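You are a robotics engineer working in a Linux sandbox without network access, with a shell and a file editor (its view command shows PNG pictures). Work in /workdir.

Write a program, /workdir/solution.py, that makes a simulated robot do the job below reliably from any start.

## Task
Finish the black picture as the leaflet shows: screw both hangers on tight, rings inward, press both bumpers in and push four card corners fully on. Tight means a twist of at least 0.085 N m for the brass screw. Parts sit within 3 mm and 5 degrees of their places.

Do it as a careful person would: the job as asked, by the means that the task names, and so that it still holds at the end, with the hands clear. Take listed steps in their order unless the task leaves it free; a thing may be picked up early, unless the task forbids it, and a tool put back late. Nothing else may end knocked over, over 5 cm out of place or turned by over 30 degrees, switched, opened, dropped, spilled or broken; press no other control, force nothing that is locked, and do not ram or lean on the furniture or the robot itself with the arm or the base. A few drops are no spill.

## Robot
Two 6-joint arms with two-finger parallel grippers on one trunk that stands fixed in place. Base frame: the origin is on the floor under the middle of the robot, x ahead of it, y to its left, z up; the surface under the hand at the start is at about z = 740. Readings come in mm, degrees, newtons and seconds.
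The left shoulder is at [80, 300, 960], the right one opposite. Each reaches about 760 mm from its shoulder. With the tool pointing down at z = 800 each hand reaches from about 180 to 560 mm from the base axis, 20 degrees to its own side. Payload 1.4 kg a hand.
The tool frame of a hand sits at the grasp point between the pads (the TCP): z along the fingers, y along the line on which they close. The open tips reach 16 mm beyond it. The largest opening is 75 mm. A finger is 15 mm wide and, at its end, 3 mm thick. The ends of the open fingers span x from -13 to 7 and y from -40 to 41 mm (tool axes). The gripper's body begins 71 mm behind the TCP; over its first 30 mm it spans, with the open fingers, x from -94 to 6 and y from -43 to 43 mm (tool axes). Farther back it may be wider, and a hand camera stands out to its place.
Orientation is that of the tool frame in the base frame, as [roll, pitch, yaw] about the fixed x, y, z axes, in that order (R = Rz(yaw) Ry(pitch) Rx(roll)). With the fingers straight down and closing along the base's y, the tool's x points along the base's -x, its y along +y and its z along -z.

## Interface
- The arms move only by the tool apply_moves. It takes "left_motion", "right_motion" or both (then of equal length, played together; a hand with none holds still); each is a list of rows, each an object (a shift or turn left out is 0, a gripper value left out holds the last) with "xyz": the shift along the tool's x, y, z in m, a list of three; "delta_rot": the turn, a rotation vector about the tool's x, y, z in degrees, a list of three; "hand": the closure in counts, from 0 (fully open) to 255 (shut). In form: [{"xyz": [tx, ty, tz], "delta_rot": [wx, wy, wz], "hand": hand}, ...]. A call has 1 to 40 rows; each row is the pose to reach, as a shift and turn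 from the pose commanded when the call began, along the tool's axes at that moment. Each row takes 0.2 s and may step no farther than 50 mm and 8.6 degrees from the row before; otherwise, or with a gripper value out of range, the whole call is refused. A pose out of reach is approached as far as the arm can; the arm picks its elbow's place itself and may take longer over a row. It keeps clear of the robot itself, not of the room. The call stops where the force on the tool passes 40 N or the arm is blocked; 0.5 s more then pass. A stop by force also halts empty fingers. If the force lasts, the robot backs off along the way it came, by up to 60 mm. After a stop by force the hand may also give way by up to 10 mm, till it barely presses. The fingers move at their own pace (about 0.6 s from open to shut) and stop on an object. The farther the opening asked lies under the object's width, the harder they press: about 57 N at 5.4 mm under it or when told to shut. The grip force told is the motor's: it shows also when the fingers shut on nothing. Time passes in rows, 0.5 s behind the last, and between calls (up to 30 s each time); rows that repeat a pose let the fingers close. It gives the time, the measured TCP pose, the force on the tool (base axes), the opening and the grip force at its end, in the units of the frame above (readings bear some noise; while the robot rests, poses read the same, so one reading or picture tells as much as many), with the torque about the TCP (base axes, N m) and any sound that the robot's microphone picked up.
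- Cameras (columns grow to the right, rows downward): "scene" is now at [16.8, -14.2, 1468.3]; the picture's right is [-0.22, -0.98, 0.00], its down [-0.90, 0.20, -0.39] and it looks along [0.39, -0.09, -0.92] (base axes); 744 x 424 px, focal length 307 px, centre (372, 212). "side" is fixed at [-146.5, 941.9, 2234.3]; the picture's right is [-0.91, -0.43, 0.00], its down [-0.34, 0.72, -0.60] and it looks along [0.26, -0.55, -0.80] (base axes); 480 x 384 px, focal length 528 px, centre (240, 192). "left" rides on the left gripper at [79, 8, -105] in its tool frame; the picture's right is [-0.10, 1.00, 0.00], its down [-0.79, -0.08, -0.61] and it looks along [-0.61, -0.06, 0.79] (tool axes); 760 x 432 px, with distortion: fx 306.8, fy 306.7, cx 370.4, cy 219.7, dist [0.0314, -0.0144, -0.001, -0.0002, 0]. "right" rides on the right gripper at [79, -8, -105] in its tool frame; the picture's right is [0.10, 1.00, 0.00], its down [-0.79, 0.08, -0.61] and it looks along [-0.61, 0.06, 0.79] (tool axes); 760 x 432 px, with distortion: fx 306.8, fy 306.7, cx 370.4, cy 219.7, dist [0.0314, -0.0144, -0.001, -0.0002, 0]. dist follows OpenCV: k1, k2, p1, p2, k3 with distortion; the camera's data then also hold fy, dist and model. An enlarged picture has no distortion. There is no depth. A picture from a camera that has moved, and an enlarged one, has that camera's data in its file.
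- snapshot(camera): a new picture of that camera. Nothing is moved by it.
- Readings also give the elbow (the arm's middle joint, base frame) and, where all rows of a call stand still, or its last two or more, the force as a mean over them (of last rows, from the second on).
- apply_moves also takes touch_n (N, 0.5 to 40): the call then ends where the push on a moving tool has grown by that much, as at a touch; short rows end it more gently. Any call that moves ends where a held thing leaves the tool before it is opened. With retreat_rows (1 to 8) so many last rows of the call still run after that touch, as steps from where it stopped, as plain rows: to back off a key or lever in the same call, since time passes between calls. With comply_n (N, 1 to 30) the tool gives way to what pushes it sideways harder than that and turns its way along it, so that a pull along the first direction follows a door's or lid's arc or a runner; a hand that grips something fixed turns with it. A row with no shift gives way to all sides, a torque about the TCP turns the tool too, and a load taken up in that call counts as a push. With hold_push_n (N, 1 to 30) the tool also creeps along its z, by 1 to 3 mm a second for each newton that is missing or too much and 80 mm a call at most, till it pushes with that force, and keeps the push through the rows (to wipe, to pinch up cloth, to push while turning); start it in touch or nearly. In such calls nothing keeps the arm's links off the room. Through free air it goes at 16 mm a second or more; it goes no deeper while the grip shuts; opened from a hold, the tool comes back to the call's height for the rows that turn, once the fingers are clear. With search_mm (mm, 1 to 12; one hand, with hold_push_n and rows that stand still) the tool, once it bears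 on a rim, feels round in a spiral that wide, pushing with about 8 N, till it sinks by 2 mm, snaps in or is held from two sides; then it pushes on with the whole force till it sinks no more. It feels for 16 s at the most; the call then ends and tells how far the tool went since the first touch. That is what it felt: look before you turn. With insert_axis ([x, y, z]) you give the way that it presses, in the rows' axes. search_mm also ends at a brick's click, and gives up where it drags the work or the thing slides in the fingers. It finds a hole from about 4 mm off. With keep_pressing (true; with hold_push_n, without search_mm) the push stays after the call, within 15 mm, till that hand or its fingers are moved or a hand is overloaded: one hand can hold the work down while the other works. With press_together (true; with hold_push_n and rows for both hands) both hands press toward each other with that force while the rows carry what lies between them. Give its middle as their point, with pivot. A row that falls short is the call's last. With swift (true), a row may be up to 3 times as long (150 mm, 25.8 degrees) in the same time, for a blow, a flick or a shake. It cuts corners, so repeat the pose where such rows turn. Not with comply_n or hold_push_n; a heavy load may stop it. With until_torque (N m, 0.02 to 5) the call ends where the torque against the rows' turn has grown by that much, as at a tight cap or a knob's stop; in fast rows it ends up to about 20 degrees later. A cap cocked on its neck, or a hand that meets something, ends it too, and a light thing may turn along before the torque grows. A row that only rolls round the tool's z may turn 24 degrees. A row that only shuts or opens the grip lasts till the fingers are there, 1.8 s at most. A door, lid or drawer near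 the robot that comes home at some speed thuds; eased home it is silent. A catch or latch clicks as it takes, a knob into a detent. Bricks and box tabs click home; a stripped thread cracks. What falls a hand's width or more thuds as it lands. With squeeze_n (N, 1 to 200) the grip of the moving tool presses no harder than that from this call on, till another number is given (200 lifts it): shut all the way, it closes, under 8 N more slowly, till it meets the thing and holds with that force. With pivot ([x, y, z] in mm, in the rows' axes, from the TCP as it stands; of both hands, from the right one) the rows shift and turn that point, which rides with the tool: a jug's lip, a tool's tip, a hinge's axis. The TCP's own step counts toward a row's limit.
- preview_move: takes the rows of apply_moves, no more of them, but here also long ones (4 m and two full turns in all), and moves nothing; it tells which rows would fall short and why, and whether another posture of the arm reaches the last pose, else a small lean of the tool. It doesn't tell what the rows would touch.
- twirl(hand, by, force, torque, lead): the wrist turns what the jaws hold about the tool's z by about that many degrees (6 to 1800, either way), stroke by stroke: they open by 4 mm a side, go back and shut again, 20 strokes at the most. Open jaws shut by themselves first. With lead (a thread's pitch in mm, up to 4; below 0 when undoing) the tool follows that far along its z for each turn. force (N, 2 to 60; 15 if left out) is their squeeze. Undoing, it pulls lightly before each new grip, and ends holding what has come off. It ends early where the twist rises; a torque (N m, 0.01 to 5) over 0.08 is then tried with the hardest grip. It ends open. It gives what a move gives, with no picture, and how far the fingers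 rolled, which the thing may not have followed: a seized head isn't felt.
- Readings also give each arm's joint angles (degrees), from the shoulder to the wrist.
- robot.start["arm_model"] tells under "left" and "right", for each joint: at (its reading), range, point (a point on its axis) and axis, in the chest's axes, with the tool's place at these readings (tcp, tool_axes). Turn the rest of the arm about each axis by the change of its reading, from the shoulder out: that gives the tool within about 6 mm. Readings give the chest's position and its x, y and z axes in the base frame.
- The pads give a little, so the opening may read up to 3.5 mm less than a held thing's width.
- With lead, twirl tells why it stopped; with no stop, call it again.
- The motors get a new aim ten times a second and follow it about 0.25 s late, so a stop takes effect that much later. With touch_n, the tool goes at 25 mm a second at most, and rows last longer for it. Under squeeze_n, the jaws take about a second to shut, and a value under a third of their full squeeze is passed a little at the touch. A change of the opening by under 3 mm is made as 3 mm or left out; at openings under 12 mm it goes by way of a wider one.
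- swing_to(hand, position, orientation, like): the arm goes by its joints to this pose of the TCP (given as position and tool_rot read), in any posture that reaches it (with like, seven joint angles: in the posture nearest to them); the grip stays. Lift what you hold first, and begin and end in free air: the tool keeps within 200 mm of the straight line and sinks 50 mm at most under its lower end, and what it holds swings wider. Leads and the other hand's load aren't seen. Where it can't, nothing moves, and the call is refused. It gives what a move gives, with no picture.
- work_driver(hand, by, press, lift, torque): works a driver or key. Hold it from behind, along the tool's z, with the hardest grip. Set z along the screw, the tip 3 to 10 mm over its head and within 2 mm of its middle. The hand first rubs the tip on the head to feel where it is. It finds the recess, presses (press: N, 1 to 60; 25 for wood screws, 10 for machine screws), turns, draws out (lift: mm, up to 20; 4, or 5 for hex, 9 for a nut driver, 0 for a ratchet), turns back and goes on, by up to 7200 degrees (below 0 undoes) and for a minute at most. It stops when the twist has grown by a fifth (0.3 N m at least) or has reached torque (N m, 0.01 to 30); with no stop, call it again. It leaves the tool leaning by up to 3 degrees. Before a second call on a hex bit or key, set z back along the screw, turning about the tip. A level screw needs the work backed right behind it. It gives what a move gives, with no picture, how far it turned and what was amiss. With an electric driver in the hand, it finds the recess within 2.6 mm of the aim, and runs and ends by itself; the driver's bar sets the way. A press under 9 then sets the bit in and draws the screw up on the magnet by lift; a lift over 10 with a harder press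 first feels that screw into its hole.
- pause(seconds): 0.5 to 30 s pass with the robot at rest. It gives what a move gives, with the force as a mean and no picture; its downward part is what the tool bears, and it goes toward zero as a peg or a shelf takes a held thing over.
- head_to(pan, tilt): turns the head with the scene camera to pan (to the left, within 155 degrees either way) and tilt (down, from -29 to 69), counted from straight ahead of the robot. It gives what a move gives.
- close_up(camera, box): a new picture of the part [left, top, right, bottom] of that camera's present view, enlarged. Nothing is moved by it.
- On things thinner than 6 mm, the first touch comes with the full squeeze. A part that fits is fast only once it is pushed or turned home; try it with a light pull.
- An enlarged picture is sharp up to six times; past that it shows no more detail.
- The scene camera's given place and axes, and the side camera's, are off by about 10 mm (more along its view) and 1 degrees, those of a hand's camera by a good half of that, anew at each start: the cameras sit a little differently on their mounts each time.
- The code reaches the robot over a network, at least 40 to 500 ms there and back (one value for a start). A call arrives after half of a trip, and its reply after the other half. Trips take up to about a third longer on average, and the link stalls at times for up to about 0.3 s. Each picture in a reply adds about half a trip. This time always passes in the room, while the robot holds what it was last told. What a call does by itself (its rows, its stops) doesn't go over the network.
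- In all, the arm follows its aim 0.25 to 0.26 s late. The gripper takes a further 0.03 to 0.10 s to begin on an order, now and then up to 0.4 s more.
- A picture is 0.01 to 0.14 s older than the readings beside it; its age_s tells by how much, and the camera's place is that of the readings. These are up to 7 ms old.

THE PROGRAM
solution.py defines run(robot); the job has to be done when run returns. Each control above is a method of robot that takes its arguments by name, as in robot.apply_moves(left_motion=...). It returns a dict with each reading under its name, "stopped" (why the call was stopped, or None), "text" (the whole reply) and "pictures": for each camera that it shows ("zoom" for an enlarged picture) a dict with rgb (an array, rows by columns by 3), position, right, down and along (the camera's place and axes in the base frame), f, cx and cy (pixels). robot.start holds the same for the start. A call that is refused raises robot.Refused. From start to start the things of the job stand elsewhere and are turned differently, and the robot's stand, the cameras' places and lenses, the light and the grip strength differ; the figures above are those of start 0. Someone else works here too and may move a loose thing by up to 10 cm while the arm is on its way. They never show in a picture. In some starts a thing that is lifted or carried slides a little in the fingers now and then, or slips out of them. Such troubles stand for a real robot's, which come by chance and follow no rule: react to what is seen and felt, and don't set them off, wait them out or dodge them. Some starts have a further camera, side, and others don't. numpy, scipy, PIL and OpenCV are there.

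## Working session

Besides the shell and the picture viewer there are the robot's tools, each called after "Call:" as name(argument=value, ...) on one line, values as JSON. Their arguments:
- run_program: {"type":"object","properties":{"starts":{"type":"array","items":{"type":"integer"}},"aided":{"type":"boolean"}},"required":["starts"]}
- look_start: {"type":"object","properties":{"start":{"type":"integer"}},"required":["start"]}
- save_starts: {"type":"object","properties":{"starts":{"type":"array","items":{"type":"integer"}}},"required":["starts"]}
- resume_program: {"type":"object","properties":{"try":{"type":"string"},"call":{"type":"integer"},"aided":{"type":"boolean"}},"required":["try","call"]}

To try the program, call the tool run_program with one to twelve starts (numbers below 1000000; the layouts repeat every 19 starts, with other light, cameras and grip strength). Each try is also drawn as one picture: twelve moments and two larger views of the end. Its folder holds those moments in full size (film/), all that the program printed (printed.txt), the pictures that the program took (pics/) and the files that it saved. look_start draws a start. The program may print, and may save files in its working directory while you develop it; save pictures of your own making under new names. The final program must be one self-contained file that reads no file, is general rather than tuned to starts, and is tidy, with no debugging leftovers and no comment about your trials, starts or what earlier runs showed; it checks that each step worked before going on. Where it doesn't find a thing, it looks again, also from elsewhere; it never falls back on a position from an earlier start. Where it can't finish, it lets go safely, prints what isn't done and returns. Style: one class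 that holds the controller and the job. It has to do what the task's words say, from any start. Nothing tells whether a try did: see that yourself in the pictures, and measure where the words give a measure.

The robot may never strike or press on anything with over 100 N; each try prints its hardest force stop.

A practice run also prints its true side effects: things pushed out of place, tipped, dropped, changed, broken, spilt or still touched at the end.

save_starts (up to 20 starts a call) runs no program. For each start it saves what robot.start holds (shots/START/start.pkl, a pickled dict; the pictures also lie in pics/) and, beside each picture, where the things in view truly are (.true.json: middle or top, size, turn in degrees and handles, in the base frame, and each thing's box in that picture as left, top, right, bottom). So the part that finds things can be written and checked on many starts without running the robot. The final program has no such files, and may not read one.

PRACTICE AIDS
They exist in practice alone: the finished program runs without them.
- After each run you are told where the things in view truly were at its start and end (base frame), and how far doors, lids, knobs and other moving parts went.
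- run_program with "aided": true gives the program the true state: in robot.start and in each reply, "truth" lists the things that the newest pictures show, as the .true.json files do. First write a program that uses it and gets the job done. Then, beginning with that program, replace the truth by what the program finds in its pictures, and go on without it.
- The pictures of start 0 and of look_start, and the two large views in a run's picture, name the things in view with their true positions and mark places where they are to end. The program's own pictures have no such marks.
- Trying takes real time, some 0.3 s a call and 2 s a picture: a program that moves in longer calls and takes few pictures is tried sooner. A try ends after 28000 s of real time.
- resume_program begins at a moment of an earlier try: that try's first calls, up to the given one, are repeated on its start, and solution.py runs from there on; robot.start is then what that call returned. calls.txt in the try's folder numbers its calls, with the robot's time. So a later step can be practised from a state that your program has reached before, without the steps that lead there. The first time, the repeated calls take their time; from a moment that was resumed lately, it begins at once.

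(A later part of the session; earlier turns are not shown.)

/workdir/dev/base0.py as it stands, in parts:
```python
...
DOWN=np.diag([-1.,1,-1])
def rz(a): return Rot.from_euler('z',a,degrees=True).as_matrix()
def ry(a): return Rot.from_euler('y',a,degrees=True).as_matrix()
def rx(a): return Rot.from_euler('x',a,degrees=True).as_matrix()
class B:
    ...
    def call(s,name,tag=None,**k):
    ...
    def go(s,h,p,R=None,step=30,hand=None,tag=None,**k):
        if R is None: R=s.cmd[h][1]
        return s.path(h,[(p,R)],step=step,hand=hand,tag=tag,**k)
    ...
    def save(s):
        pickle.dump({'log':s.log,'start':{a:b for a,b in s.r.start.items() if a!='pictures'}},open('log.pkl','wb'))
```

View /workdir/pics/m1.png

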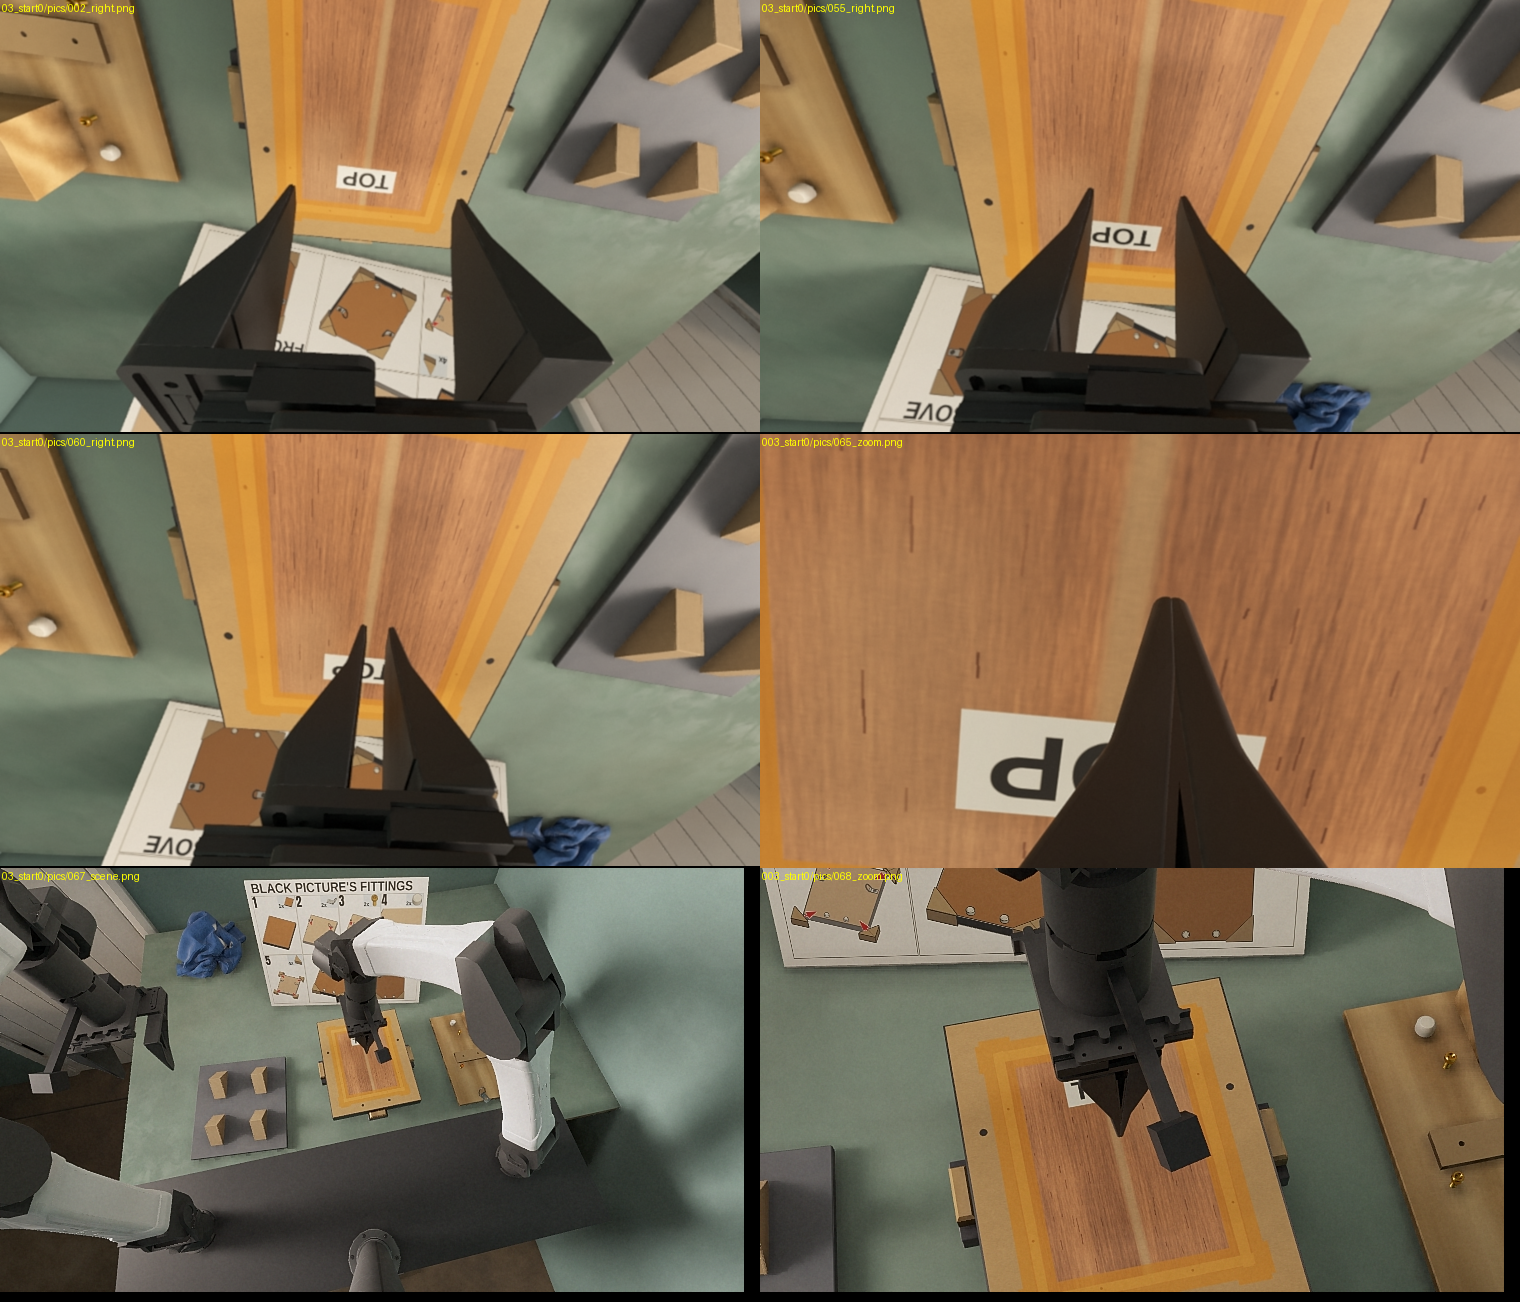

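```bash
cd /workdir; cat > dev/kin0.py <<'EOF'
class Kin:
    def __init__(s,m,chest=(0,0,960.)):
        k=[0,1,3,4,5,6]
        s.at=np.array(m['at'])[k]; s.rng=np.array(m['range'])[k]
        s.pt=np.array(m['point'])[k]+chest; s.ax=np.array(m['axis'])[k]; s.ax/=np.linalg.norm(s.ax,axis=1)[:,None]
        s.tcp=np.array(m['tcp'])+chest; s.R=Rot.from_matrix(np.array(m['tool_axes']).T).as_matrix()
    def fk(s,q,full=False):
        R=np.eye(3);t=np.zeros(3);A=[];P=[]
        Rs=Rot.from_rotvec(s.ax*np.radians(q-s.at)[:,None]).as_matrix()
        for i in range(6):
            A.append(R@s.ax[i]);P.append(R@s.pt[i]+t)
            t=t+R@(s.pt[i]-Rs[i]@s.pt[i]);R=R@Rs[i]
        p=R@s.tcp+t
        if full: return p,R@s.R,np.array(A),np.array(P)
        return p,R@s.R
    def ik(s,p,R,q0=None):
        q=np.array(s.at if q0 is None else q0,float)
        for it in range(60):
            pc,Rc,A,P=s.fk(q,True)
            e=np.r_[p-pc,200*Rot.from_matrix(R@Rc.T).as_rotvec()]
            if np.linalg.norm(e)<0.02:break
            J=np.vstack([np.cross(A,pc-P).T,200*A.T])
            d=np.degrees(np.linalg.solve(J.T@J+25*np.eye(6),J.T@e))
            d*=min(1,20/np.abs(d).max())
            q=np.clip(q+d,s.rng[:,0],s.rng[:,1])
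        return q,np.linalg.norm(e)
EOF
cat > dev/t1.py <<'EOF'
exec(open('dev/base0.py').read());exec(open('dev/kin0.py').read())
st=pickle.load(open('shots/0/start.pkl','rb'))
K={h:Kin(st['arm_model'][h]) for h in('left','right')}
for h in K:
    print(h,K[h].fk(np.array([0,0,90,90,90,0.]),True))
L=pickle.load(open('runs/003_start0/log.pkl','rb'))['log']
for e in L[:30]:
    if e['name']!='apply_moves':continue
    q=np.array(e['right_joint angles'])[[0,1,3,4,5,6]]
    qc,_=K['right'].ik(*e['cmd']['right'])
    print(e['tag'],K['right'].fk(q)[0]-e['right_position'],q-qc)
for p in ([550,-66,830],[600,22,830],[640,-426,960],[640,-426,1050],[193,-391,760],[200,-422,860],[610,-380,770],[600,122,840],[600,122,1060],[600,22,1060],[500,193,800],[400,-250,1060]):
    print(p,*K['right'].ik(np.array(p,float),DOWN))
EOF
python3 dev/t1.py
```

```text
left (array([ 281.01,  299.98, 1043.74]), array([[-1., -0.,  0.],
       [-0.,  1.,  0.],
       [-0.,  0., -1.]]), array([[ 0.,  0., -1.],
       [-0.,  1.,  0.],
       [-0.,  1., -0.],
       [-0.,  1., -0.],
       [ 1.,  0.,  0.],
       [-0., -0.,  1.]]), array([[  60.  ,  300.  ,  919.1 ],
       [  80.  ,  299.93,  960.  ],
       [  79.96,  299.96, 1223.99],
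       [ 324.99,  299.99, 1284.07],
       [ 364.54,  300.05, 1210.02],
       [ 324.99,  300.05, 1174.75]]))
right (array([ 281.03, -300.04, 1043.72]), array([[-1., -0., -0.],
       [-0.,  1.,  0.],
       [ 0.,  0., -1.]]), array([[ 0.,  0.,  1.],
       [ 0.,  1.,  0.],
       [ 0.,  1.,  0.],
       [ 0.,  1.,  0.],
       [-1.,  0.,  0.],
       [-0.,  0., -1.]]), array([[  60.  , -300.  ,  919.1 ],
       [  79.99, -299.95,  960.  ],
       [  80.06, -299.97, 1224.  ],
       [ 325.  , -299.94, 1284.04],
       [ 364.51, -300.02, 1209.99],
       [ 324.99, -299.97, 1174.74]]))
None [-0.17 -0.09 -0.04] [-0.22 -0.5   1.22 -0.32 -0.   -0.33]
None [ 0.05 -0.28  0.35] [ 0.08 -0.24 -0.23  0.18 -0.   -0.03]
ax0 1 [-0.01  0.22 -0.05] [ 0.06 -0.32  0.16 -0.03 -0.1   0.06]
ax0 2 [ 0.26  0.08 -0.09] [ 0.14 -0.51  0.45 -0.13 -0.    0.14]
ax0 3 [ 0.04  0.19 -0.17] [ 0.22 -0.29  0.34 -0.04 -0.    0.22]
ax0 4 [ 0.09 -0.53 -0.43] [ 0.1  -0.37  0.33 -0.05 -0.    0.19]
ax0 6 [ 0.3  -0.37  0.14] [ 0.15 -0.44  0.42 -0.27 -0.    0.25]
ax0 8 [-0.39  0.02 -0.18] [ 0.21 -0.72  0.82 -0.4  -0.    0.31]
ax0 10 [ 0.18 -0.33  0.23] [ 0.07 -0.39  0.32 -0.23 -0.    0.16]
ax0 9 [-0.12 -0.29 -0.2 ] [ 0.09 -0.2   0.12 -0.21 -0.    0.19]
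ax0 8 [ 0.46 -0.45  0.04] [ 0.11 -0.02  0.22 -0.1  -0.    0.11]
ax0 6 [-0.01  0.23  0.37] [-0.15  0.26 -0.08  0.13 -0.   -0.05]
ax0 4 [-0.05 -0.19  0.59] [-0.1   0.43 -0.47  0.35 -0.   -0.11]
ax0 2 [ 0.04 -0.24  0.18] [-0.06  0.29 -0.35  0.47 -0.   -0.16]
ax0 0 [-0.19 -0.06 -0.33] [-0.12  0.36 -0.13  0.28 -0.   -0.23]
ax1 1 [ 0.43 -0.28  0.13] [-0.14  0.23 -0.03  0.21 -0.   -0.24]
ax1 2 [0.32 0.01 0.13] [-0.15  0.1   0.17  0.13 -0.   -0.25]
ax1 3 [0.22 0.03 0.32] [-0.07 -0.03  0.18  0.15 -0.   -0.17]
ax1 4 [-0.31 -0.37 -0.14] [-0.18 -0.16  0.48  0.08 -0.   -0.28]
ax1 6 [-0.23 -0.11 -0.02] [-0.21 -0.32  0.3   0.02 -0.   -0.31]
ax1 8 [ 0.13 -0.17 -0.02] [-0.23 -0.38  0.42 -0.24 -0.   -0.24]
ax1 10 [ 0.08 -0.35  0.3 ] [-0.26 -0.65  0.55 -0.2  -0.   -0.36]
ax1 9 [ 0.08 -0.45  0.2 ] [-0.15 -0.51  0.33 -0.12 -0.   -0.25]
ax1 8 [-0.45 -0.49 -0.46] [-0.13 -0.28  0.12  0.06 -0.   -0.14]
ax1 6 [ 0.09 -0.22 -0.19] [ 0.09 -0.12 -0.1   0.02 -0.    0.09]
ax1 4 [ 0.52 -0.09  0.07] [-0.08  0.14 -0.32  0.18 -0.    0.02]
ax1 2 [ 0.14 -0.16 -0.01] [-0.05  0.4  -0.23  0.23 -0.    0.15]
ax1 0 [ 0.04 -0.44  0.18] [ 0.08  0.46 -0.33  0.28 -0.    0.27]
ax2 1 [-0.05 -0.56  0.49] [ 0.08  0.41 -0.19  0.08 -0.    0.27]
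[550, -66, 830] [23.66 74.65 22.   78.56 89.99 23.75] 42.67691102451933
[600, 22, 830] [28.84 75.93 22.   77.91 89.97 29.11] 126.05945231750162
[640, -426, 960] [-11.36  71.36   6.14  88.    89.95 -11.47] 107.3841823958814
[640, -426, 1050] [-11.22  64.27   4.59  88.    89.59 -11.36] 130.64624040635047
[193, -391, 760] [-27.21  11.51 152.24  16.25  90.   -27.2 ] 3.830568086343176e-05
[200, -422, 860] [-33.55  -4.25 137.2   47.04  90.   -33.54] 5.5503009653706024e-05
[610, -380, 770] [-7.66 77.62 28.52 71.98 90.   -7.71] 59.19614423737907
[600, 122, 840] [35.75 79.6  12.87 73.68 89.91 37.27] 148.75953352387563
[600, 122, 1060] [35.37 66.5   4.59 88.   90.8  35.82] 200.4175736362578
[600, 22, 1060] [28.62 64.68  4.59 88.   90.39 28.99] 155.67741361854945
[500, 193, 800] [45.46 78.31 22.95 75.1  89.99 45.9 ] 146.9016298308975
[400, -250, 1060] [ 7.42 34.28 31.78 88.   89.99  7.44] 191.6080955413526
```

```bash
cd /workdir; cat >> dev/base0.py <<'EOF'
def proj(pic,P):
    P=np.atleast_2d(P)-pic['position']
    x,y,z=P@pic['right'],P@pic['down'],P@pic['along']
    return np.c_[pic['cx']+pic['f']*x/z,pic['cy']+pic['f']*y/z]
EOF
cat > dev/e2.py <<'EOF'
def run(robot):
    b=B(robot); K={h:Kin(robot.start['arm_model'][h]) for h in('left','right')}
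    rng=np.random.default_rng(1)
    for h in ('right','left'):
        home=b.cmd[h]; q=K[h].at; n=0
        while n<(26 if h=='right' else 14):
            R=rz(rng.uniform(-110,110))@ry(rng.uniform(-20,35))@rx(rng.uniform(-30,30))@DOWN
            look=R@np.array([-.61,0,.79]); 
            if look[2]>-0.5: continue
            cam=np.array([340,-66,824])+R@np.array([-60,0,0])*[1,1,0]-look*rng.uniform(230,330)
            p=cam-R@np.array([79,0,-105])
            q1,e=K[h].ik(p,R,q)
            if e>.1 or p[2]<890 or p[1]<-190 or p[0]>470 or (np.minimum(q1-K[h].rng[:,0],K[h].rng[:,1]-q1)<4).any() or q1[2]<35 or abs(q1[5]-q[5])>110: continue
            q=q1;n+=1
            b.go(h,p,R,step=40); b.call('snapshot',camera=h,tag='cal')
        b.go(h,[350,-66 if h=='right' else 100,980],DOWN)
        b.go(h,*home)
    b.save()
EOF
cat dev/base0.py dev/kin0.py dev/e2.py > solution.py
```

```text
(no output)
```

Call:
run_program(starts=[0,19,18])

```text
start 0: the program ran to its end; ended at 115 s after 84 calls; force stops 0; side effects: none; picture: runs/004_start0/film.png
truly, at the start (base frame, mm): corner protector middle [275.0, 308.0, 754.0], turned 175.0 degrees; corner protector middle [267.0, 208.0, 754.0], turned 175.0 degrees; corner protector middle [382.0, 199.0, 754.0], turned 175.0 degrees; corner protector middle [391.0, 298.0, 754.0], turned 175.0 degrees; strap hanger middle [227.0, -336.0, 762.0], turned 23.0 degrees; strap hanger middle [274.0, -434.0, 762.0], turned 14.0 degrees; brass screw middle [311.0, -306.0, 759.0], turned 37.0 degrees; wall bumper middle [441.0, -325.0, 759.0], turned -62.0 degrees; brass screw middle [408.0, -333.0, 759.0], turned 83.0 degrees; wall bumper middle [249.0, -518.0, 748.0], turned -101.0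 degrees; electric cross screwdriver middle [430.0, -410.0, 910.0], turned -90.0 degrees; way bar (green end pushed in: it drives in; red: o middle [425.0, -410.0, 859.0], slid to 5.0 (shut -5.0, open 5.0); black picture frame middle [350.0, -66.0, 813.0], turned -90.0 degrees; corner board middle [329.0, 253.0, 745.0], turned -95.0 degrees; electric cross screwdriver shaft middle [430.0, -411.0, 806.0], turned to -0.0 degrees (shut 0.0, open 360.0); picture cradle middle [350.0, -66.0, 777.0], turned -90.0 degrees
truly, at the end (base frame, mm): corner protector middle [275.0, 308.0, 754.0], turned 175.0 degrees; corner protector middle [267.0, 208.0, 754.0], turned 175.0 degrees; corner protector middle [382.0, 199.0, 754.0], turned 175.0 degrees; corner protector middle [391.0, 298.0, 754.0], turned 175.0 degrees; strap hanger middle [227.0, -336.0, 762.0], turned 23.0 degrees; strap hanger middle [274.0, -434.0, 762.0], turned 14.0 degrees; brass screw middle [311.0, -306.0, 759.0], turned 37.0 degrees; wall bumper middle [441.0, -325.0, 759.0], turned -62.0 degrees; brass screw middle [408.0, -333.0, 759.0], turned 83.0 degrees; wall bumper middle [249.0, -518.0, 748.0], turned -101.0 degrees; electric cross screwdriver middle [430.0, -410.0, 910.0], turned -90.0 degrees; way bar (green end pushed in: it drives in; red: o middle [425.0, -410.0, 859.0], slid to 5.0 (shut -5.0, open 5.0); black picture frame middle [350.0, -66.0, 813.0], turned -90.0 degrees; corner board middle [329.0, 253.0, 745.0], turned -95.0 degrees; electric cross screwdriver shaft middle [430.0, -411.0, 806.0], turned to -0.0 degrees (shut 0.0, open 360.0); picture cradle middle [350.0, -66.0, 777.0], turned -90.0 degrees
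truly, parts that move: way bar (green end pushed in: it drives in; red: o slides from -5 (shut) to 5 (open) mm: 5 at the start, 5 to 5 on the way, 5 at the end; electric cross screwdriver shaft turns from 0 (shut) to 360 (open) degrees: -0 at the start, -0 to -0 on the way, -0 at the end
4 -1.12 -0.28] rot [-0.08  0.09 -0.22] F [0.8, 1.5, 0.9] w 75.0 0.1 
None t65.6 r p [268.4 -74.2 918.5] err [-0.35 -0.18 -0.02] rot [-0.37  0.18  0.19] F [-3.1, -1.1, -1.5] w 75.0 0.1 
None t68.2 r p [326.9 -62.2 955.3] err [-0.9   0.39  0.89] rot [-0.17 -0.22  0.32] F [-5.2, -2.8, -2.7] w 75.0 0.2 
None t70.4 r p [ 318.7 -114.6  939.6] err [ 1.99 -0.24 -0.06] rot [-0.4   0.37 -0.08] F [0.5, 0.7, 0.2] w 75.0 0.1 
None t72.7 r p [349.4 -67.4 979.7] err [-0.6 -1.4 -0.3] rot [ 0.   0.2 -0.2] F [-6.9, -4.3, -3.5] w 75.0 0.1 
None t74.6 r p [ 323.  -230.9 1021.1] err [ 3.3  2.1 -2.3] rot [ 0.2 -0.1  0. ] F [1.6, 0.2, 1.5] w 75.0 0.2 
None t77.5 l p [268.2 -88.1 963.5] err [ 2.55 -2.89  2.68] rot [-0.3   0.02 -0.3 ] F [1.0, -3.7, 0.8] w 75.0 0.0 
None t79.4 l p [332.4 -29.8 906.5] err [ 2.43  0.4  -2.06] rot [0.52 0.25 0.33] F [2.2, -1.1, 0.8] w 75.0 0.1 
None t81.6 l p [300.7 -28.6 926.2] err [-0.04  1.15 -0.8 ] rot [-0.38  0.27  0.25] F [2.7, -3.1, 0.7] w 75.0 0.1 
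None t84.4 l p [302.8  -4.9 919.4] err [ 0.92  1.34 -2.67] rot [0.41 0.41 0.43] F [-1.3, 1.4, -0.3] w 75.0 0.2 
None t88.2 l p [290.2 -88.6 928.6] err [ 1.02 -1.2   1.59] rot [-0.5   0.03 -0.25] F [2.7, -4.3, 1.7] w 75.0 0.1 
None t89.8 l p [324.5 -83.6 915.7] err [-0.91 -0.62 -1.35] rot [0.17 0.1  0.29] F [-6.0, 7.0, -2.5] w 75.0 0.1 
None t92.3 l p [368.8 -34.8 923.9] err [ 5.05 -1.86 -3.05] rot [-0.63 -1.33  0.23] F [4.9, -3.9, -0.6] w 75.0 0.0 
None t95.0 l p [279.4 -46.7 920.1] err [-1.12  1.37 -2.07] rot [0.57 0.47 0.25] F [-3.3, 5.2, -1.1] w 75.0 0.1 
None t98.4 l p [319.8 -52.  891.9] err [-0.48  0.27 -2.35] rot [0.59 0.19 0.41] F [-1.3, 4.0, -0.7] w 75.0 0.0 
None t99.9 l p [322.2 -48.7 905.3] err [ -6.34  -9.29 -19.67] rot [ -0.87 -11.14 -22.1 ] F [-4.0, 4.3, -2.3] w 75.0 0.1 
None t104.1 l p [305.  -39.8 880.2] err [ -2.69  -2.88 -26.75] rot [ -0.43 -10.32 -21.93] F [2.6, -3.1, -1.1] w 75.0 0.1 
None t106.0 l p [283.  -84.7 868.2] err [-17.7    4.35 -27.01] rot [ -1.23 -10.27 -21.75] F [-1.5, 4.5, 0.1] w 75.0 0.1 
None t107.8 l p [280.5 -53.4 888.8] err [ -9.27   6.3  -31.05] rot [ -0.43 -10.49 -21.29] F [1.5, -2.6, 1.0] w 75.0 0.1 
None t110.0 l p [330.7 -37.9 919.6] err [ -5.47 -12.4  -21.42] rot [ -0.88 -10.76 -21.52] F [-5.4, 3.6, -1.6] w 75.0 0.2 
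None t112.3 l p [383.7  75.7 962.3] err [ 33.7 -24.3 -17.7] rot [ -0.66  -9.91 -21.34] F [-4.0, 3.4, -2.2] w 75.0 0.1 
None t114.7 l p [ 413.3  282.6 1002.2] err [103.2 -19.  -21.7] rot [ -0.57 -10.44 -21.49] F [2.9, -1.1, 2.2] w 75.0 0.1

start 19: the program ran to its end; ended at 92 s after 84 calls; force stops 0; side effects: none; picture: runs/004_start19/film.png
truly, at the start (base frame, mm): corner protector middle [275.0, 308.0, 754.0], turned 175.0 degrees; corner protector middle [267.0, 208.0, 754.0], turned 175.0 degrees; corner protector middle [382.0, 199.0, 754.0], turned 175.0 degrees; corner protector middle [391.0, 298.0, 754.0], turned 175.0 degrees; strap hanger middle [227.0, -336.0, 762.0], turned 23.0 degrees; strap hanger middle [274.0, -434.0, 762.0], turned 14.0 degrees; brass screw middle [311.0, -306.0, 759.0], turned 37.0 degrees; wall bumper middle [441.0, -325.0, 759.0], turned -62.0 degrees; brass screw middle [408.0, -333.0, 759.0], turned 83.0 degrees; wall bumper middle [249.0, -518.0, 748.0], turned -101.0 degrees; black picture frame middle [350.0, -66.0, 813.0], turned -90.0 degrees; electric cross screwdriver middle [430.0, -410.0, 910.0], turned -90.0 degrees; picture cradle middle [350.0, -66.0, 777.0], turned -90.0 degrees; way bar (green end pushed in: it drives in; red: o middle [425.0, -410.0, 859.0], slid to 5.0 (shut -5.0, open 5.0); corner board middle [329.0, 253.0, 745.0], turned -95.0 degrees; hanger board middle [345.0, -381.0, 748.0], turned -90.0 degrees
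truly, at the end (base frame, mm): corner protector middle [275.0, 308.0, 754.0], turned 175.0 degrees; corner protector middle [267.0, 208.0, 754.0], turned 175.0 degrees; corner protector middle [382.0, 199.0, 754.0], turned 175.0 degrees; corner protector middle [391.0, 298.0, 754.0], turned 175.0 degrees; strap hanger middle [227.0, -336.0, 762.0], turned 23.0 degrees; strap hanger middle [274.0, -434.0, 762.0], turned 14.0 degrees; brass screw middle [311.0, -306.0, 759.0], turned 37.0 degrees; wall bumper middle [441.0, -325.0, 759.0], turned -62.0 degrees; brass screw middle [408.0, -333.0, 759.0], turned 83.0 degrees; wall bumper middle [249.0, -518.0, 748.0], turned -101.0 degrees; black picture frame middle [350.0, -66.0, 813.0], turned -90.0 degrees; picture cradle middle [350.0, -66.0, 777.0], turned -90.0 degrees; electric cross screwdriver middle [430.0, -410.0, 910.0], turned -90.0 degrees; hanger board middle [345.0, -381.0, 748.0], turned -90.0 degrees; corner board middle [329.0, 253.0, 745.0], turned -95.0 degrees; way bar (green end pushed in: it drives in; red: o middle [425.0, -410.0, 859.0], slid to 5.0 (shut -5.0, open 5.0)
truly, parts that move: way bar (green end pushed in: it drives in; red: o slides from -5 (shut) to 5 (open) mm: 5 at the start, 5 to 5 on the way, 5 at the end; electric cross screwdriver shaft turns from 0 (shut) to 360 (open) degrees: -0 at the start, -0 to -0 on the way, -0 at the end
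8.82  11.22] rot [ 31.84   8.63 -47.35] F [-0.3, -0.3, 0.1] w 75.1 0.1 
None t53.0 r p [265.  -91.6 937.7] err [ -3.75 -17.58  19.18] rot [ 31.69   8.88 -46.68] F [-0.3, -2.7, 0.5] w 75.1 0.0 
None t55.1 r p [ 310.3 -142.3  951.7] err [-17.5  -79.71  -2.71] rot [ 31.58   8.39 -46.52] F [-2.9, 0.8, -1.5] w 75.1 0.0 
None t56.8 r p [ 266.3 -156.   922.2] err [-50.41 -41.64 -17.46] rot [ 31.12   8.56 -47.26] F [2.0, -1.3, 0.4] w 75.1 0.2 
None t58.5 r p [ 320.3 -170.8  963.9] err [ -29.7 -104.8  -16.1] rot [ 32.01   8.99 -46.93] F [-4.6, -0.1, -2.6] w 75.1 0.0 
None t60.3 r p [ 170.4 -213.7  975.3] err [-102.1  -19.9  -48.1] rot [ 31.51   8.56 -46.84] F [0.7, 1.8, 0.4] w 75.1 0.0 
None t61.9 l p [262.1 -85.5 961.9] err [-3.55 -0.29  1.08] rot [-0.12  0.33 -0.07] F [-3.8, 6.7, -2.8] w 75.1 0.1 
None t63.3 l p [331.7 -30.6 910.1] err [ 1.73 -0.4   1.54] rot [0.22 0.17 0.19] F [3.6, -2.5, 0.0] w 75.1 0.0 
None t65.0 l p [301.  -30.2 926.8] err [ 0.26 -0.45 -0.2 ] rot [-0.17  0.09  0.26] F [-3.9, 3.1, -1.8] w 75.1 0.0 
None t67.4 l p [300.8  -6.1 920.9] err [-1.08  0.14 -1.17] rot [0.09 0.18 0.23] F [2.6, -2.3, 0.6] w 75.1 0.1 
None t70.7 l p [290.5 -87.3 929. ] err [1.32 0.1  1.99] rot [-0.21  0.03  0.08] F [2.9, -4.5, 0.5] w 75.1 0.0 
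None t71.8 l p [324.1 -80.7 916.8] err [-1.31  2.28 -0.25] rot [ 0.18 -0.19 -0.02] F [-6.6, 7.3, -3.1] w 75.1 0.1 
None t73.9 l p [367.1 -36.4 927.5] err [ 3.35 -3.46  0.55] rot [-0.58 -1.52  0.23] F [-9.0, 4.4, -2.2] w 75.1 0.1 
None t76.2 l p [280.9 -49.1 920.9] err [ 0.38 -1.03 -1.27] rot [0.09 0.35 0.27] F [2.5, -4.5, 0.7] w 75.1 0.1 
None t79.1 l p [321.7 -50.3 891.8] err [ 1.42  1.97 -2.45] rot [ 0.2  -0.11  0.44] F [3.0, -6.3, 0.0] w 75.1 0.0 
None t80.9 l p [327.7 -39.6 926.6] err [-0.84 -0.19  1.63] rot [-0.16 -0.54 -0.47] F [-0.2, -1.5, -0.5] w 75.1 0.0 
None t84.5 l p [307.1 -37.1 904.4] err [-0.59 -0.18 -2.55] rot [ 0.37  0.44 -0.11] F [1.4, 0.3, -1.6] w 75.1 0.0 
None t86.0 l p [297.8 -89.1 896.3] err [-2.9  -0.05  1.09] rot [-0.15  0.27 -0.14] F [-3.1, 4.8, -1.0] w 75.1 0.1 
None t87.2 l p [289.2 -60.3 918.7] err [-0.57 -0.6  -1.15] rot [ 0.16 -0.03  0.26] F [2.7, -3.9, 1.2] w 75.1 0.0 
None t89.1 l p [336.2 -25.7 941.4] err [ 0.03 -0.2   0.38] rot [-0.18 -0.38  0.2 ] F [-7.5, 2.3, -1.5] w 75.1 0.1 
None t91.0 l p [348.1  98.5 975.9] err [-1.9 -1.5 -4.1] rot [0.2 0.7 0.2] F [-1.2, -0.2, -1.5] w 75.1 0.2 
None t92.3 l p [ 275.1   51.2 1022.5] err [ 0.3 -1.4  0.6] rot [-0.3  -0.1   0.09] F [0.9, -0.6, 1.4] w 75.1 0.1

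start 18: the program ran to its end; ended at 114 s after 84 calls; force stops 0; side effects: none; picture: runs/004_start18/film.png
truly, at the start (base frame, mm): corner protector middle [287.0, 284.0, 754.0], turned 180.0 degrees; corner protector middle [286.0, 184.0, 754.0], turned 180.0 degrees; corner protector middle [402.0, 183.0, 754.0], turned 180.0 degrees; corner protector middle [403.0, 283.0, 754.0], turned 180.0 degrees; strap hanger middle [298.0, -334.0, 762.0], turned 71.0 degrees; strap hanger middle [200.0, -422.0, 751.0], turned 135.0 degrees; brass screw middle [293.0, -262.0, 748.0], turned -116.0 degrees; brass screw middle [371.0, -352.0, 759.0], turned 44.0 degrees; black picture frame middle [350.0, -66.0, 813.0], turned -90.0 degrees; electric cross screwdriver middle [430.0, -410.0, 910.0], turned -90.0 degrees; corner board middle [344.0, 233.0, 745.0], turned -90.0 degrees; picture cradle middle [350.0, -66.0, 777.0], turned -90.0 degrees; way bar (green end pushed in: it drives in; red: o middle [425.0, -410.0, 859.0], slid to 5.0 (shut -5.0, open 5.0); hanger board middle [345.0, -381.0, 748.0], turned -90.0 degrees; electric cross screwdriver shaft middle [430.0, -411.0, 806.0], turned to -0.0 degrees (shut 0.0, open 360.0); tool block middle [430.0, -411.0, 786.0], turned -90.0 degrees
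truly, at the end (base frame, mm): corner protector middle [287.0, 284.0, 754.0], turned 180.0 degrees; corner protector middle [286.0, 184.0, 754.0], turned 180.0 degrees; corner protector middle [402.0, 183.0, 754.0], turned 180.0 degrees; corner protector middle [403.0, 283.0, 754.0], turned 180.0 degrees; strap hanger middle [298.0, -334.0, 762.0], turned 71.0 degrees; strap hanger middle [200.0, -422.0, 751.0], turned 135.0 degrees; brass screw middle [293.0, -262.0, 748.0], turned -116.0 degrees; wall bumper middle [216.0, -364.0, 759.0], turned -85.0 degrees; brass screw middle [371.0, -352.0, 759.0], turned 44.0 degrees; wall bumper middle [204.0, -306.0, 747.0], turned -90.0 degrees; black picture frame middle [350.0, -66.0, 813.0], turned -90.0 degrees; electric cross screwdriver middle [430.0, -410.0, 910.0], turned -90.0 degrees; corner board middle [344.0, 233.0, 745.0], turned -90.0 degrees; picture cradle middle [350.0, -66.0, 777.0], turned -90.0 degrees; way bar (green end pushed in: it drives in; red: o middle [425.0, -410.0, 859.0], slid to 5.0 (shut -5.0, open 5.0); hanger board middle [345.0, -381.0, 748.0], turned -90.0 degrees
truly, parts that move: way bar (green end pushed in: it drives in; red: o slides from -5 (shut) to 5 (open) mm: 5 at the start, 5 to 5 on the way, 5 at the end; electric cross screwdriver shaft turns from 0 (shut) to 360 (open) degrees: -0 at the start, -0 to -0 on the way, -0 at the end
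2] F [2.0, 1.8, 0.3] w 75.0 0.0 
None t65.4 r p [268.3 -74.4 918.6] err [-0.45 -0.38  0.08] rot [-0.4  -0.01  0.29] F [-0.2, 0.8, 0.1] w 75.0 0.0 
None t68.0 r p [325.5 -63.1 956. ] err [-2.3  -0.51  1.59] rot [-0.1  -0.29  0.3 ] F [-3.3, -0.8, -1.6] w 75.0 0.0 
None t70.2 r p [ 316.  -115.3  938.2] err [-0.71 -0.94 -1.46] rot [-0.34  0.24 -0.2 ] F [2.6, 1.4, -0.1] w 75.0 0.1 
None t72.3 r p [349.8 -67.3 979.7] err [-0.2 -1.3 -0.3] rot [ 0.4 -0.3 -0.4] F [-6.1, -4.2, -1.2] w 75.0 0.1 
None t74.3 r p [ 275.  -193.7 1023. ] err [ 0.8 -1.1 -0.8] rot [-0.   0.1  0.4] F [2.1, -0.2, 1.8] w 75.0 0.1 
None t77.1 l p [264.1 -86.3 963.1] err [-1.55 -1.09  2.28] rot [-0.47 -0.07 -0.02] F [-2.4, 6.7, -2.5] w 75.0 0.1 
None t79.2 l p [329.6 -32.8 908.5] err [-0.37 -2.6  -0.06] rot [0.35 0.14 0.07] F [1.7, -1.1, 1.5] w 75.0 0.0 
None t81.4 l p [300.1 -29.3 928. ] err [-0.64  0.45  1.  ] rot [-0.18  0.29  0.06] F [-3.4, 2.3, -1.2] w 75.0 0.2 
None t84.2 l p [302.4  -6.4 920.2] err [ 0.52 -0.16 -1.87] rot [0.17 0.59 0.25] F [2.3, -1.9, 0.5] w 75.0 0.1 
None t87.5 l p [292.1 -68.9 927.7] err [ 2.92 18.5   0.69] rot [  1.6   -1.34 -19.22] F [-1.3, 2.6, -0.8] w 75.0 0.0 
None t88.9 l p [292.1 -68.9 927.7] err [-33.31  14.08  10.65] rot [ -4.57 -12.31 -19.81] F [-0.6, 2.6, -0.9] w 75.0 0.1 
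None t91.2 l p [339.3 -37.3 943.6] err [-24.45  -4.36  16.65] rot [ -4.37 -12.83 -19.78] F [3.7, -1.1, -0.7] w 75.0 0.0 
None t94.0 l p [262.1 -24.2 919.8] err [-18.42  23.87  -2.37] rot [ -4.22 -11.96 -19.2 ] F [2.0, -2.6, 0.9] w 75.0 0.0 
None t97.5 l p [301.6 -43.9 903.7] err [-18.68   8.37   9.45] rot [ -4.25 -12.5  -19.53] F [1.0, -4.0, 0.7] w 75.0 0.0 
None t99.2 l p [303.3 -36.8 919.2] err [-25.24   2.61  -5.77] rot [ -4.24 -21.19 -36.51] F [0.7, -2.9, 0.4] w 75.0 0.1 
None t103.3 l p [295.5 -26.6 892. ] err [-12.19  10.32 -14.95] rot [ -4.04 -20.94 -36.28] F [0.1, -0.6, -0.4] w 75.0 0.0 
None t105.3 l p [262.3 -65.2 878.5] err [-38.4   23.85 -16.71] rot [ -4.56 -21.1  -36.1 ] F [0.3, 1.6, 2.4] w 75.0 0.1 
None t107.0 l p [263.  -32.6 898.5] err [-26.77  27.1  -21.35] rot [ -4.34 -21.17 -35.89] F [0.2, -1.4, -1.7] w 75.0 0.1 
None t109.2 l p [311.5 -28.5 936.6] err [-24.67  -3.    -4.42] rot [ -4.48 -21.55 -35.81] F [-5.6, 2.2, -1.3] w 75.0 0.0 
None t111.6 l p [381.5  71.  980.5] err [ 31.5 -29.    0.5] rot [ -4.6  -20.66 -36.29] F [-2.9, 3.0, -2.1] w 75.0 0.1 
None t114.0 l p [ 459.1  267.8 1016.7] err [150.7 -35.5  -6.2] rot [ -4.42 -21.25 -36.09] F [-4.8, 0.0, -1.8] w 75.0 0.1
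```

```bash
cd /workdir; ls runs
```

```text
002_start0
003_start0
004_start0
004_start18
004_start19
```

```bash
cd /workdir; cat > dev/off.py <<'EOF'
exec(open('/workdir/dev/base0.py').read());exec(open('/workdir/dev/kin0.py').read())
import json,glob,sys,os
from scipy.optimize import least_squares
def load(f):
    p=json.load(open(f[:-4]+'.json'));p={k:(np.array(v) if isinstance(v,list) else v) for k,v in p.items()}
    p['rgb']=cv2.imread(f)[:,:,::-1].copy();return p
EOF
cat > dev/t2.py <<'EOF'
exec(open('dev/off.py').read())
L=pickle.load(open('runs/004_start0/log.pkl','rb'))['log']
print([e['text'][:200] for e in L if e['name']=='apply_moves' and not e['text'].startswith('clock')])
for e in L:
    if e['name']=='apply_moves' and abs(e['clock']-99.9)<.1: print(e['text'])
p=load('runs/002_start0/pics/006_zoom.png')
src=np.float32([[200,67],[464.5,20],[553.5,329],[254,389]])
S=4
dst=np.float32([[0,0],[200,0],[200,250],[0,250]])*S+20*S
H=cv2.getPerspectiveTransform(src,dst)
w=cv2.warpPerspective(p['rgb'],H,(240*S,290*S),flags=cv2.INTER_CUBIC)
g=(w.max(2)<90).astype(np.uint8)
n,l,st,c=cv2.connectedComponentsWithStats(g)
for i in range(1,n):
    if 100<st[i,4]<800: print(c[i]/S-[120,145],np.sqrt(st[i,4]/np.pi)*2/S)
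for s in (0,1,2,3):
    st=pickle.load(open(f'shots/{s}/start.pkl','rb'))
    for h in ('left','right'):
        p=st['pictures'][h];R=Rot.from_euler('xyz',st[h+'_tool_rot'],degrees=True).as_matrix()
        print(s,h,R.T@(p['position']-st[h+'_position']),(R.T@np.array([p['right'],p['down'],p['along']]).T).T.ravel().round(3).tolist(),p['f'],p['cx'],p['cy'],p['dist'],p['rgb'].shape,st['pictures']['scene']['f'])
EOF
python3 dev/t2.py
```

```text
[]
clock: 99.9
left_position: [322.2, -48.7, 905.3]
left_tool_rot: [167.1, 4.7, 83.4]
left_contact_force: [-4.0, 4.3, -2.3]
left_wrist_torque: [-0.01, -0.08, 0.05]
left_grip_width: 75.0
left_grasp_force: 0.1
left_joint angles: [59.4, 34.8, 0.0, 76.7, 56.9, 97.4, -37.5]
left_elbow: [146.9, 152.9, 1177.0]
left hand out of reach, approached as far as the arm can: row 2 (row 2: the arm would meet the other arm; short by 3.0 mm and 3.0 degrees)
right_position: [322.7, -231.4, 1021.2]
right_tool_rot: [-179.9, -0.1, -180.0]
right_contact_force: [0.9, 0.2, 0.4]
right_wrist_torque: [-0.04, -0.02, 0.0]
right_grip_width: 75.0
right_grasp_force: 0.0
right_joint angles: [12.7, 10.0, 0.0, 84.4, 85.7, 90.1, 12.6]
right_elbow: [123.9, -286.2, 1220.2]
left joints allow a turn about the tool's z of: [80.0, 0.0]
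chest position: [-0.0, 0.0, 960.2]
chest axes: [[1.0, 0.0, 0.0], [0.0, 1.0, 0.0], [0.0, 0.0, 1.0]]
head pan, tilt: [-12.8, 66.7]
[ -51.22 -125.47] 3.5904805236128943
[ -23.74 -125.48] 2.998708769569344
[  18.9  -125.48] 2.9180112157797473
[  31.53 -125.45] 4.21257357855579
[  44.5  -125.46] 3.0513217088461646
[-15.15 -56.28] 7.898654169668588
[-85.91 -35.85] 5.006685883593409
[ 85.59 -36.1 ] 4.974795840111404
[-30.13 110.25] 5.046265044040321
[ 30.58 110.06] 5.046265044040321
[-59.34 135.01] 3.721085869607808
0 left [  78.93    6.97 -104.65] [-0.097, 0.995, -0.0, -0.787, -0.077, -0.612, -0.609, -0.059, 0.791] 306.8 370.4 219.7 [ 0.03 -0.01 -0.   -0.    0.  ] (432, 760, 3) 306.8
0 right [  79.4    -8.16 -103.77] [0.097, 0.995, 0.001, -0.787, 0.077, -0.612, -0.609, 0.059, 0.791] 306.8 370.4 219.7 [ 0.03 -0.01 -0.   -0.    0.  ] (432, 760, 3) 306.8
1 left [  78.72    7.07 -104.81] [-0.097, 0.995, 0.001, -0.786, -0.076, -0.613, -0.61, -0.06, 0.79] 306.8 370.4 219.7 [ 0.03 -0.01 -0.   -0.    0.  ] (432, 760, 3) 323.9
1 right [  79.37   -8.07 -103.65] [0.098, 0.995, 0.001, -0.786, 0.078, -0.613, -0.61, 0.059, 0.79] 306.8 370.4 219.7 [ 0.03 -0.01 -0.   -0.    0.  ] (432, 760, 3) 323.9
2 left [  80.4     8.19 -104.9 ] [-0.099, 0.995, 0.001, -0.786, -0.077, -0.614, -0.611, -0.062, 0.789] 306.8 370.4 219.7 [ 0.03 -0.01 -0.   -0.    0.  ] (432, 760, 3) 315.3
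2 right [  79.38   -7.56 -103.44] [0.096, 0.995, 0.001, -0.787, 0.077, -0.613, -0.61, 0.058, 0.79] 306.8 370.4 219.7 [ 0.03 -0.01 -0.   -0.    0.  ] (432, 760, 3) 315.3
3 left [  80.27    6.97 -105.05] [-0.097, 0.995, 0.001, -0.787, -0.076, -0.612, -0.61, -0.06, 0.791] 306.8 370.4 219.7 [ 0.03 -0.01 -0.   -0.    0.  ] (432, 760, 3) 284.5
3 right [  79.8    -7.94 -103.25] [0.099, 0.995, 0.0, -0.787, 0.078, -0.612, -0.609, 0.06, 0.791] 306.8 370.4 219.7 [ 0.03 -0.01 -0.   -0.    0.  ] (432, 760, 3) 284.5
```

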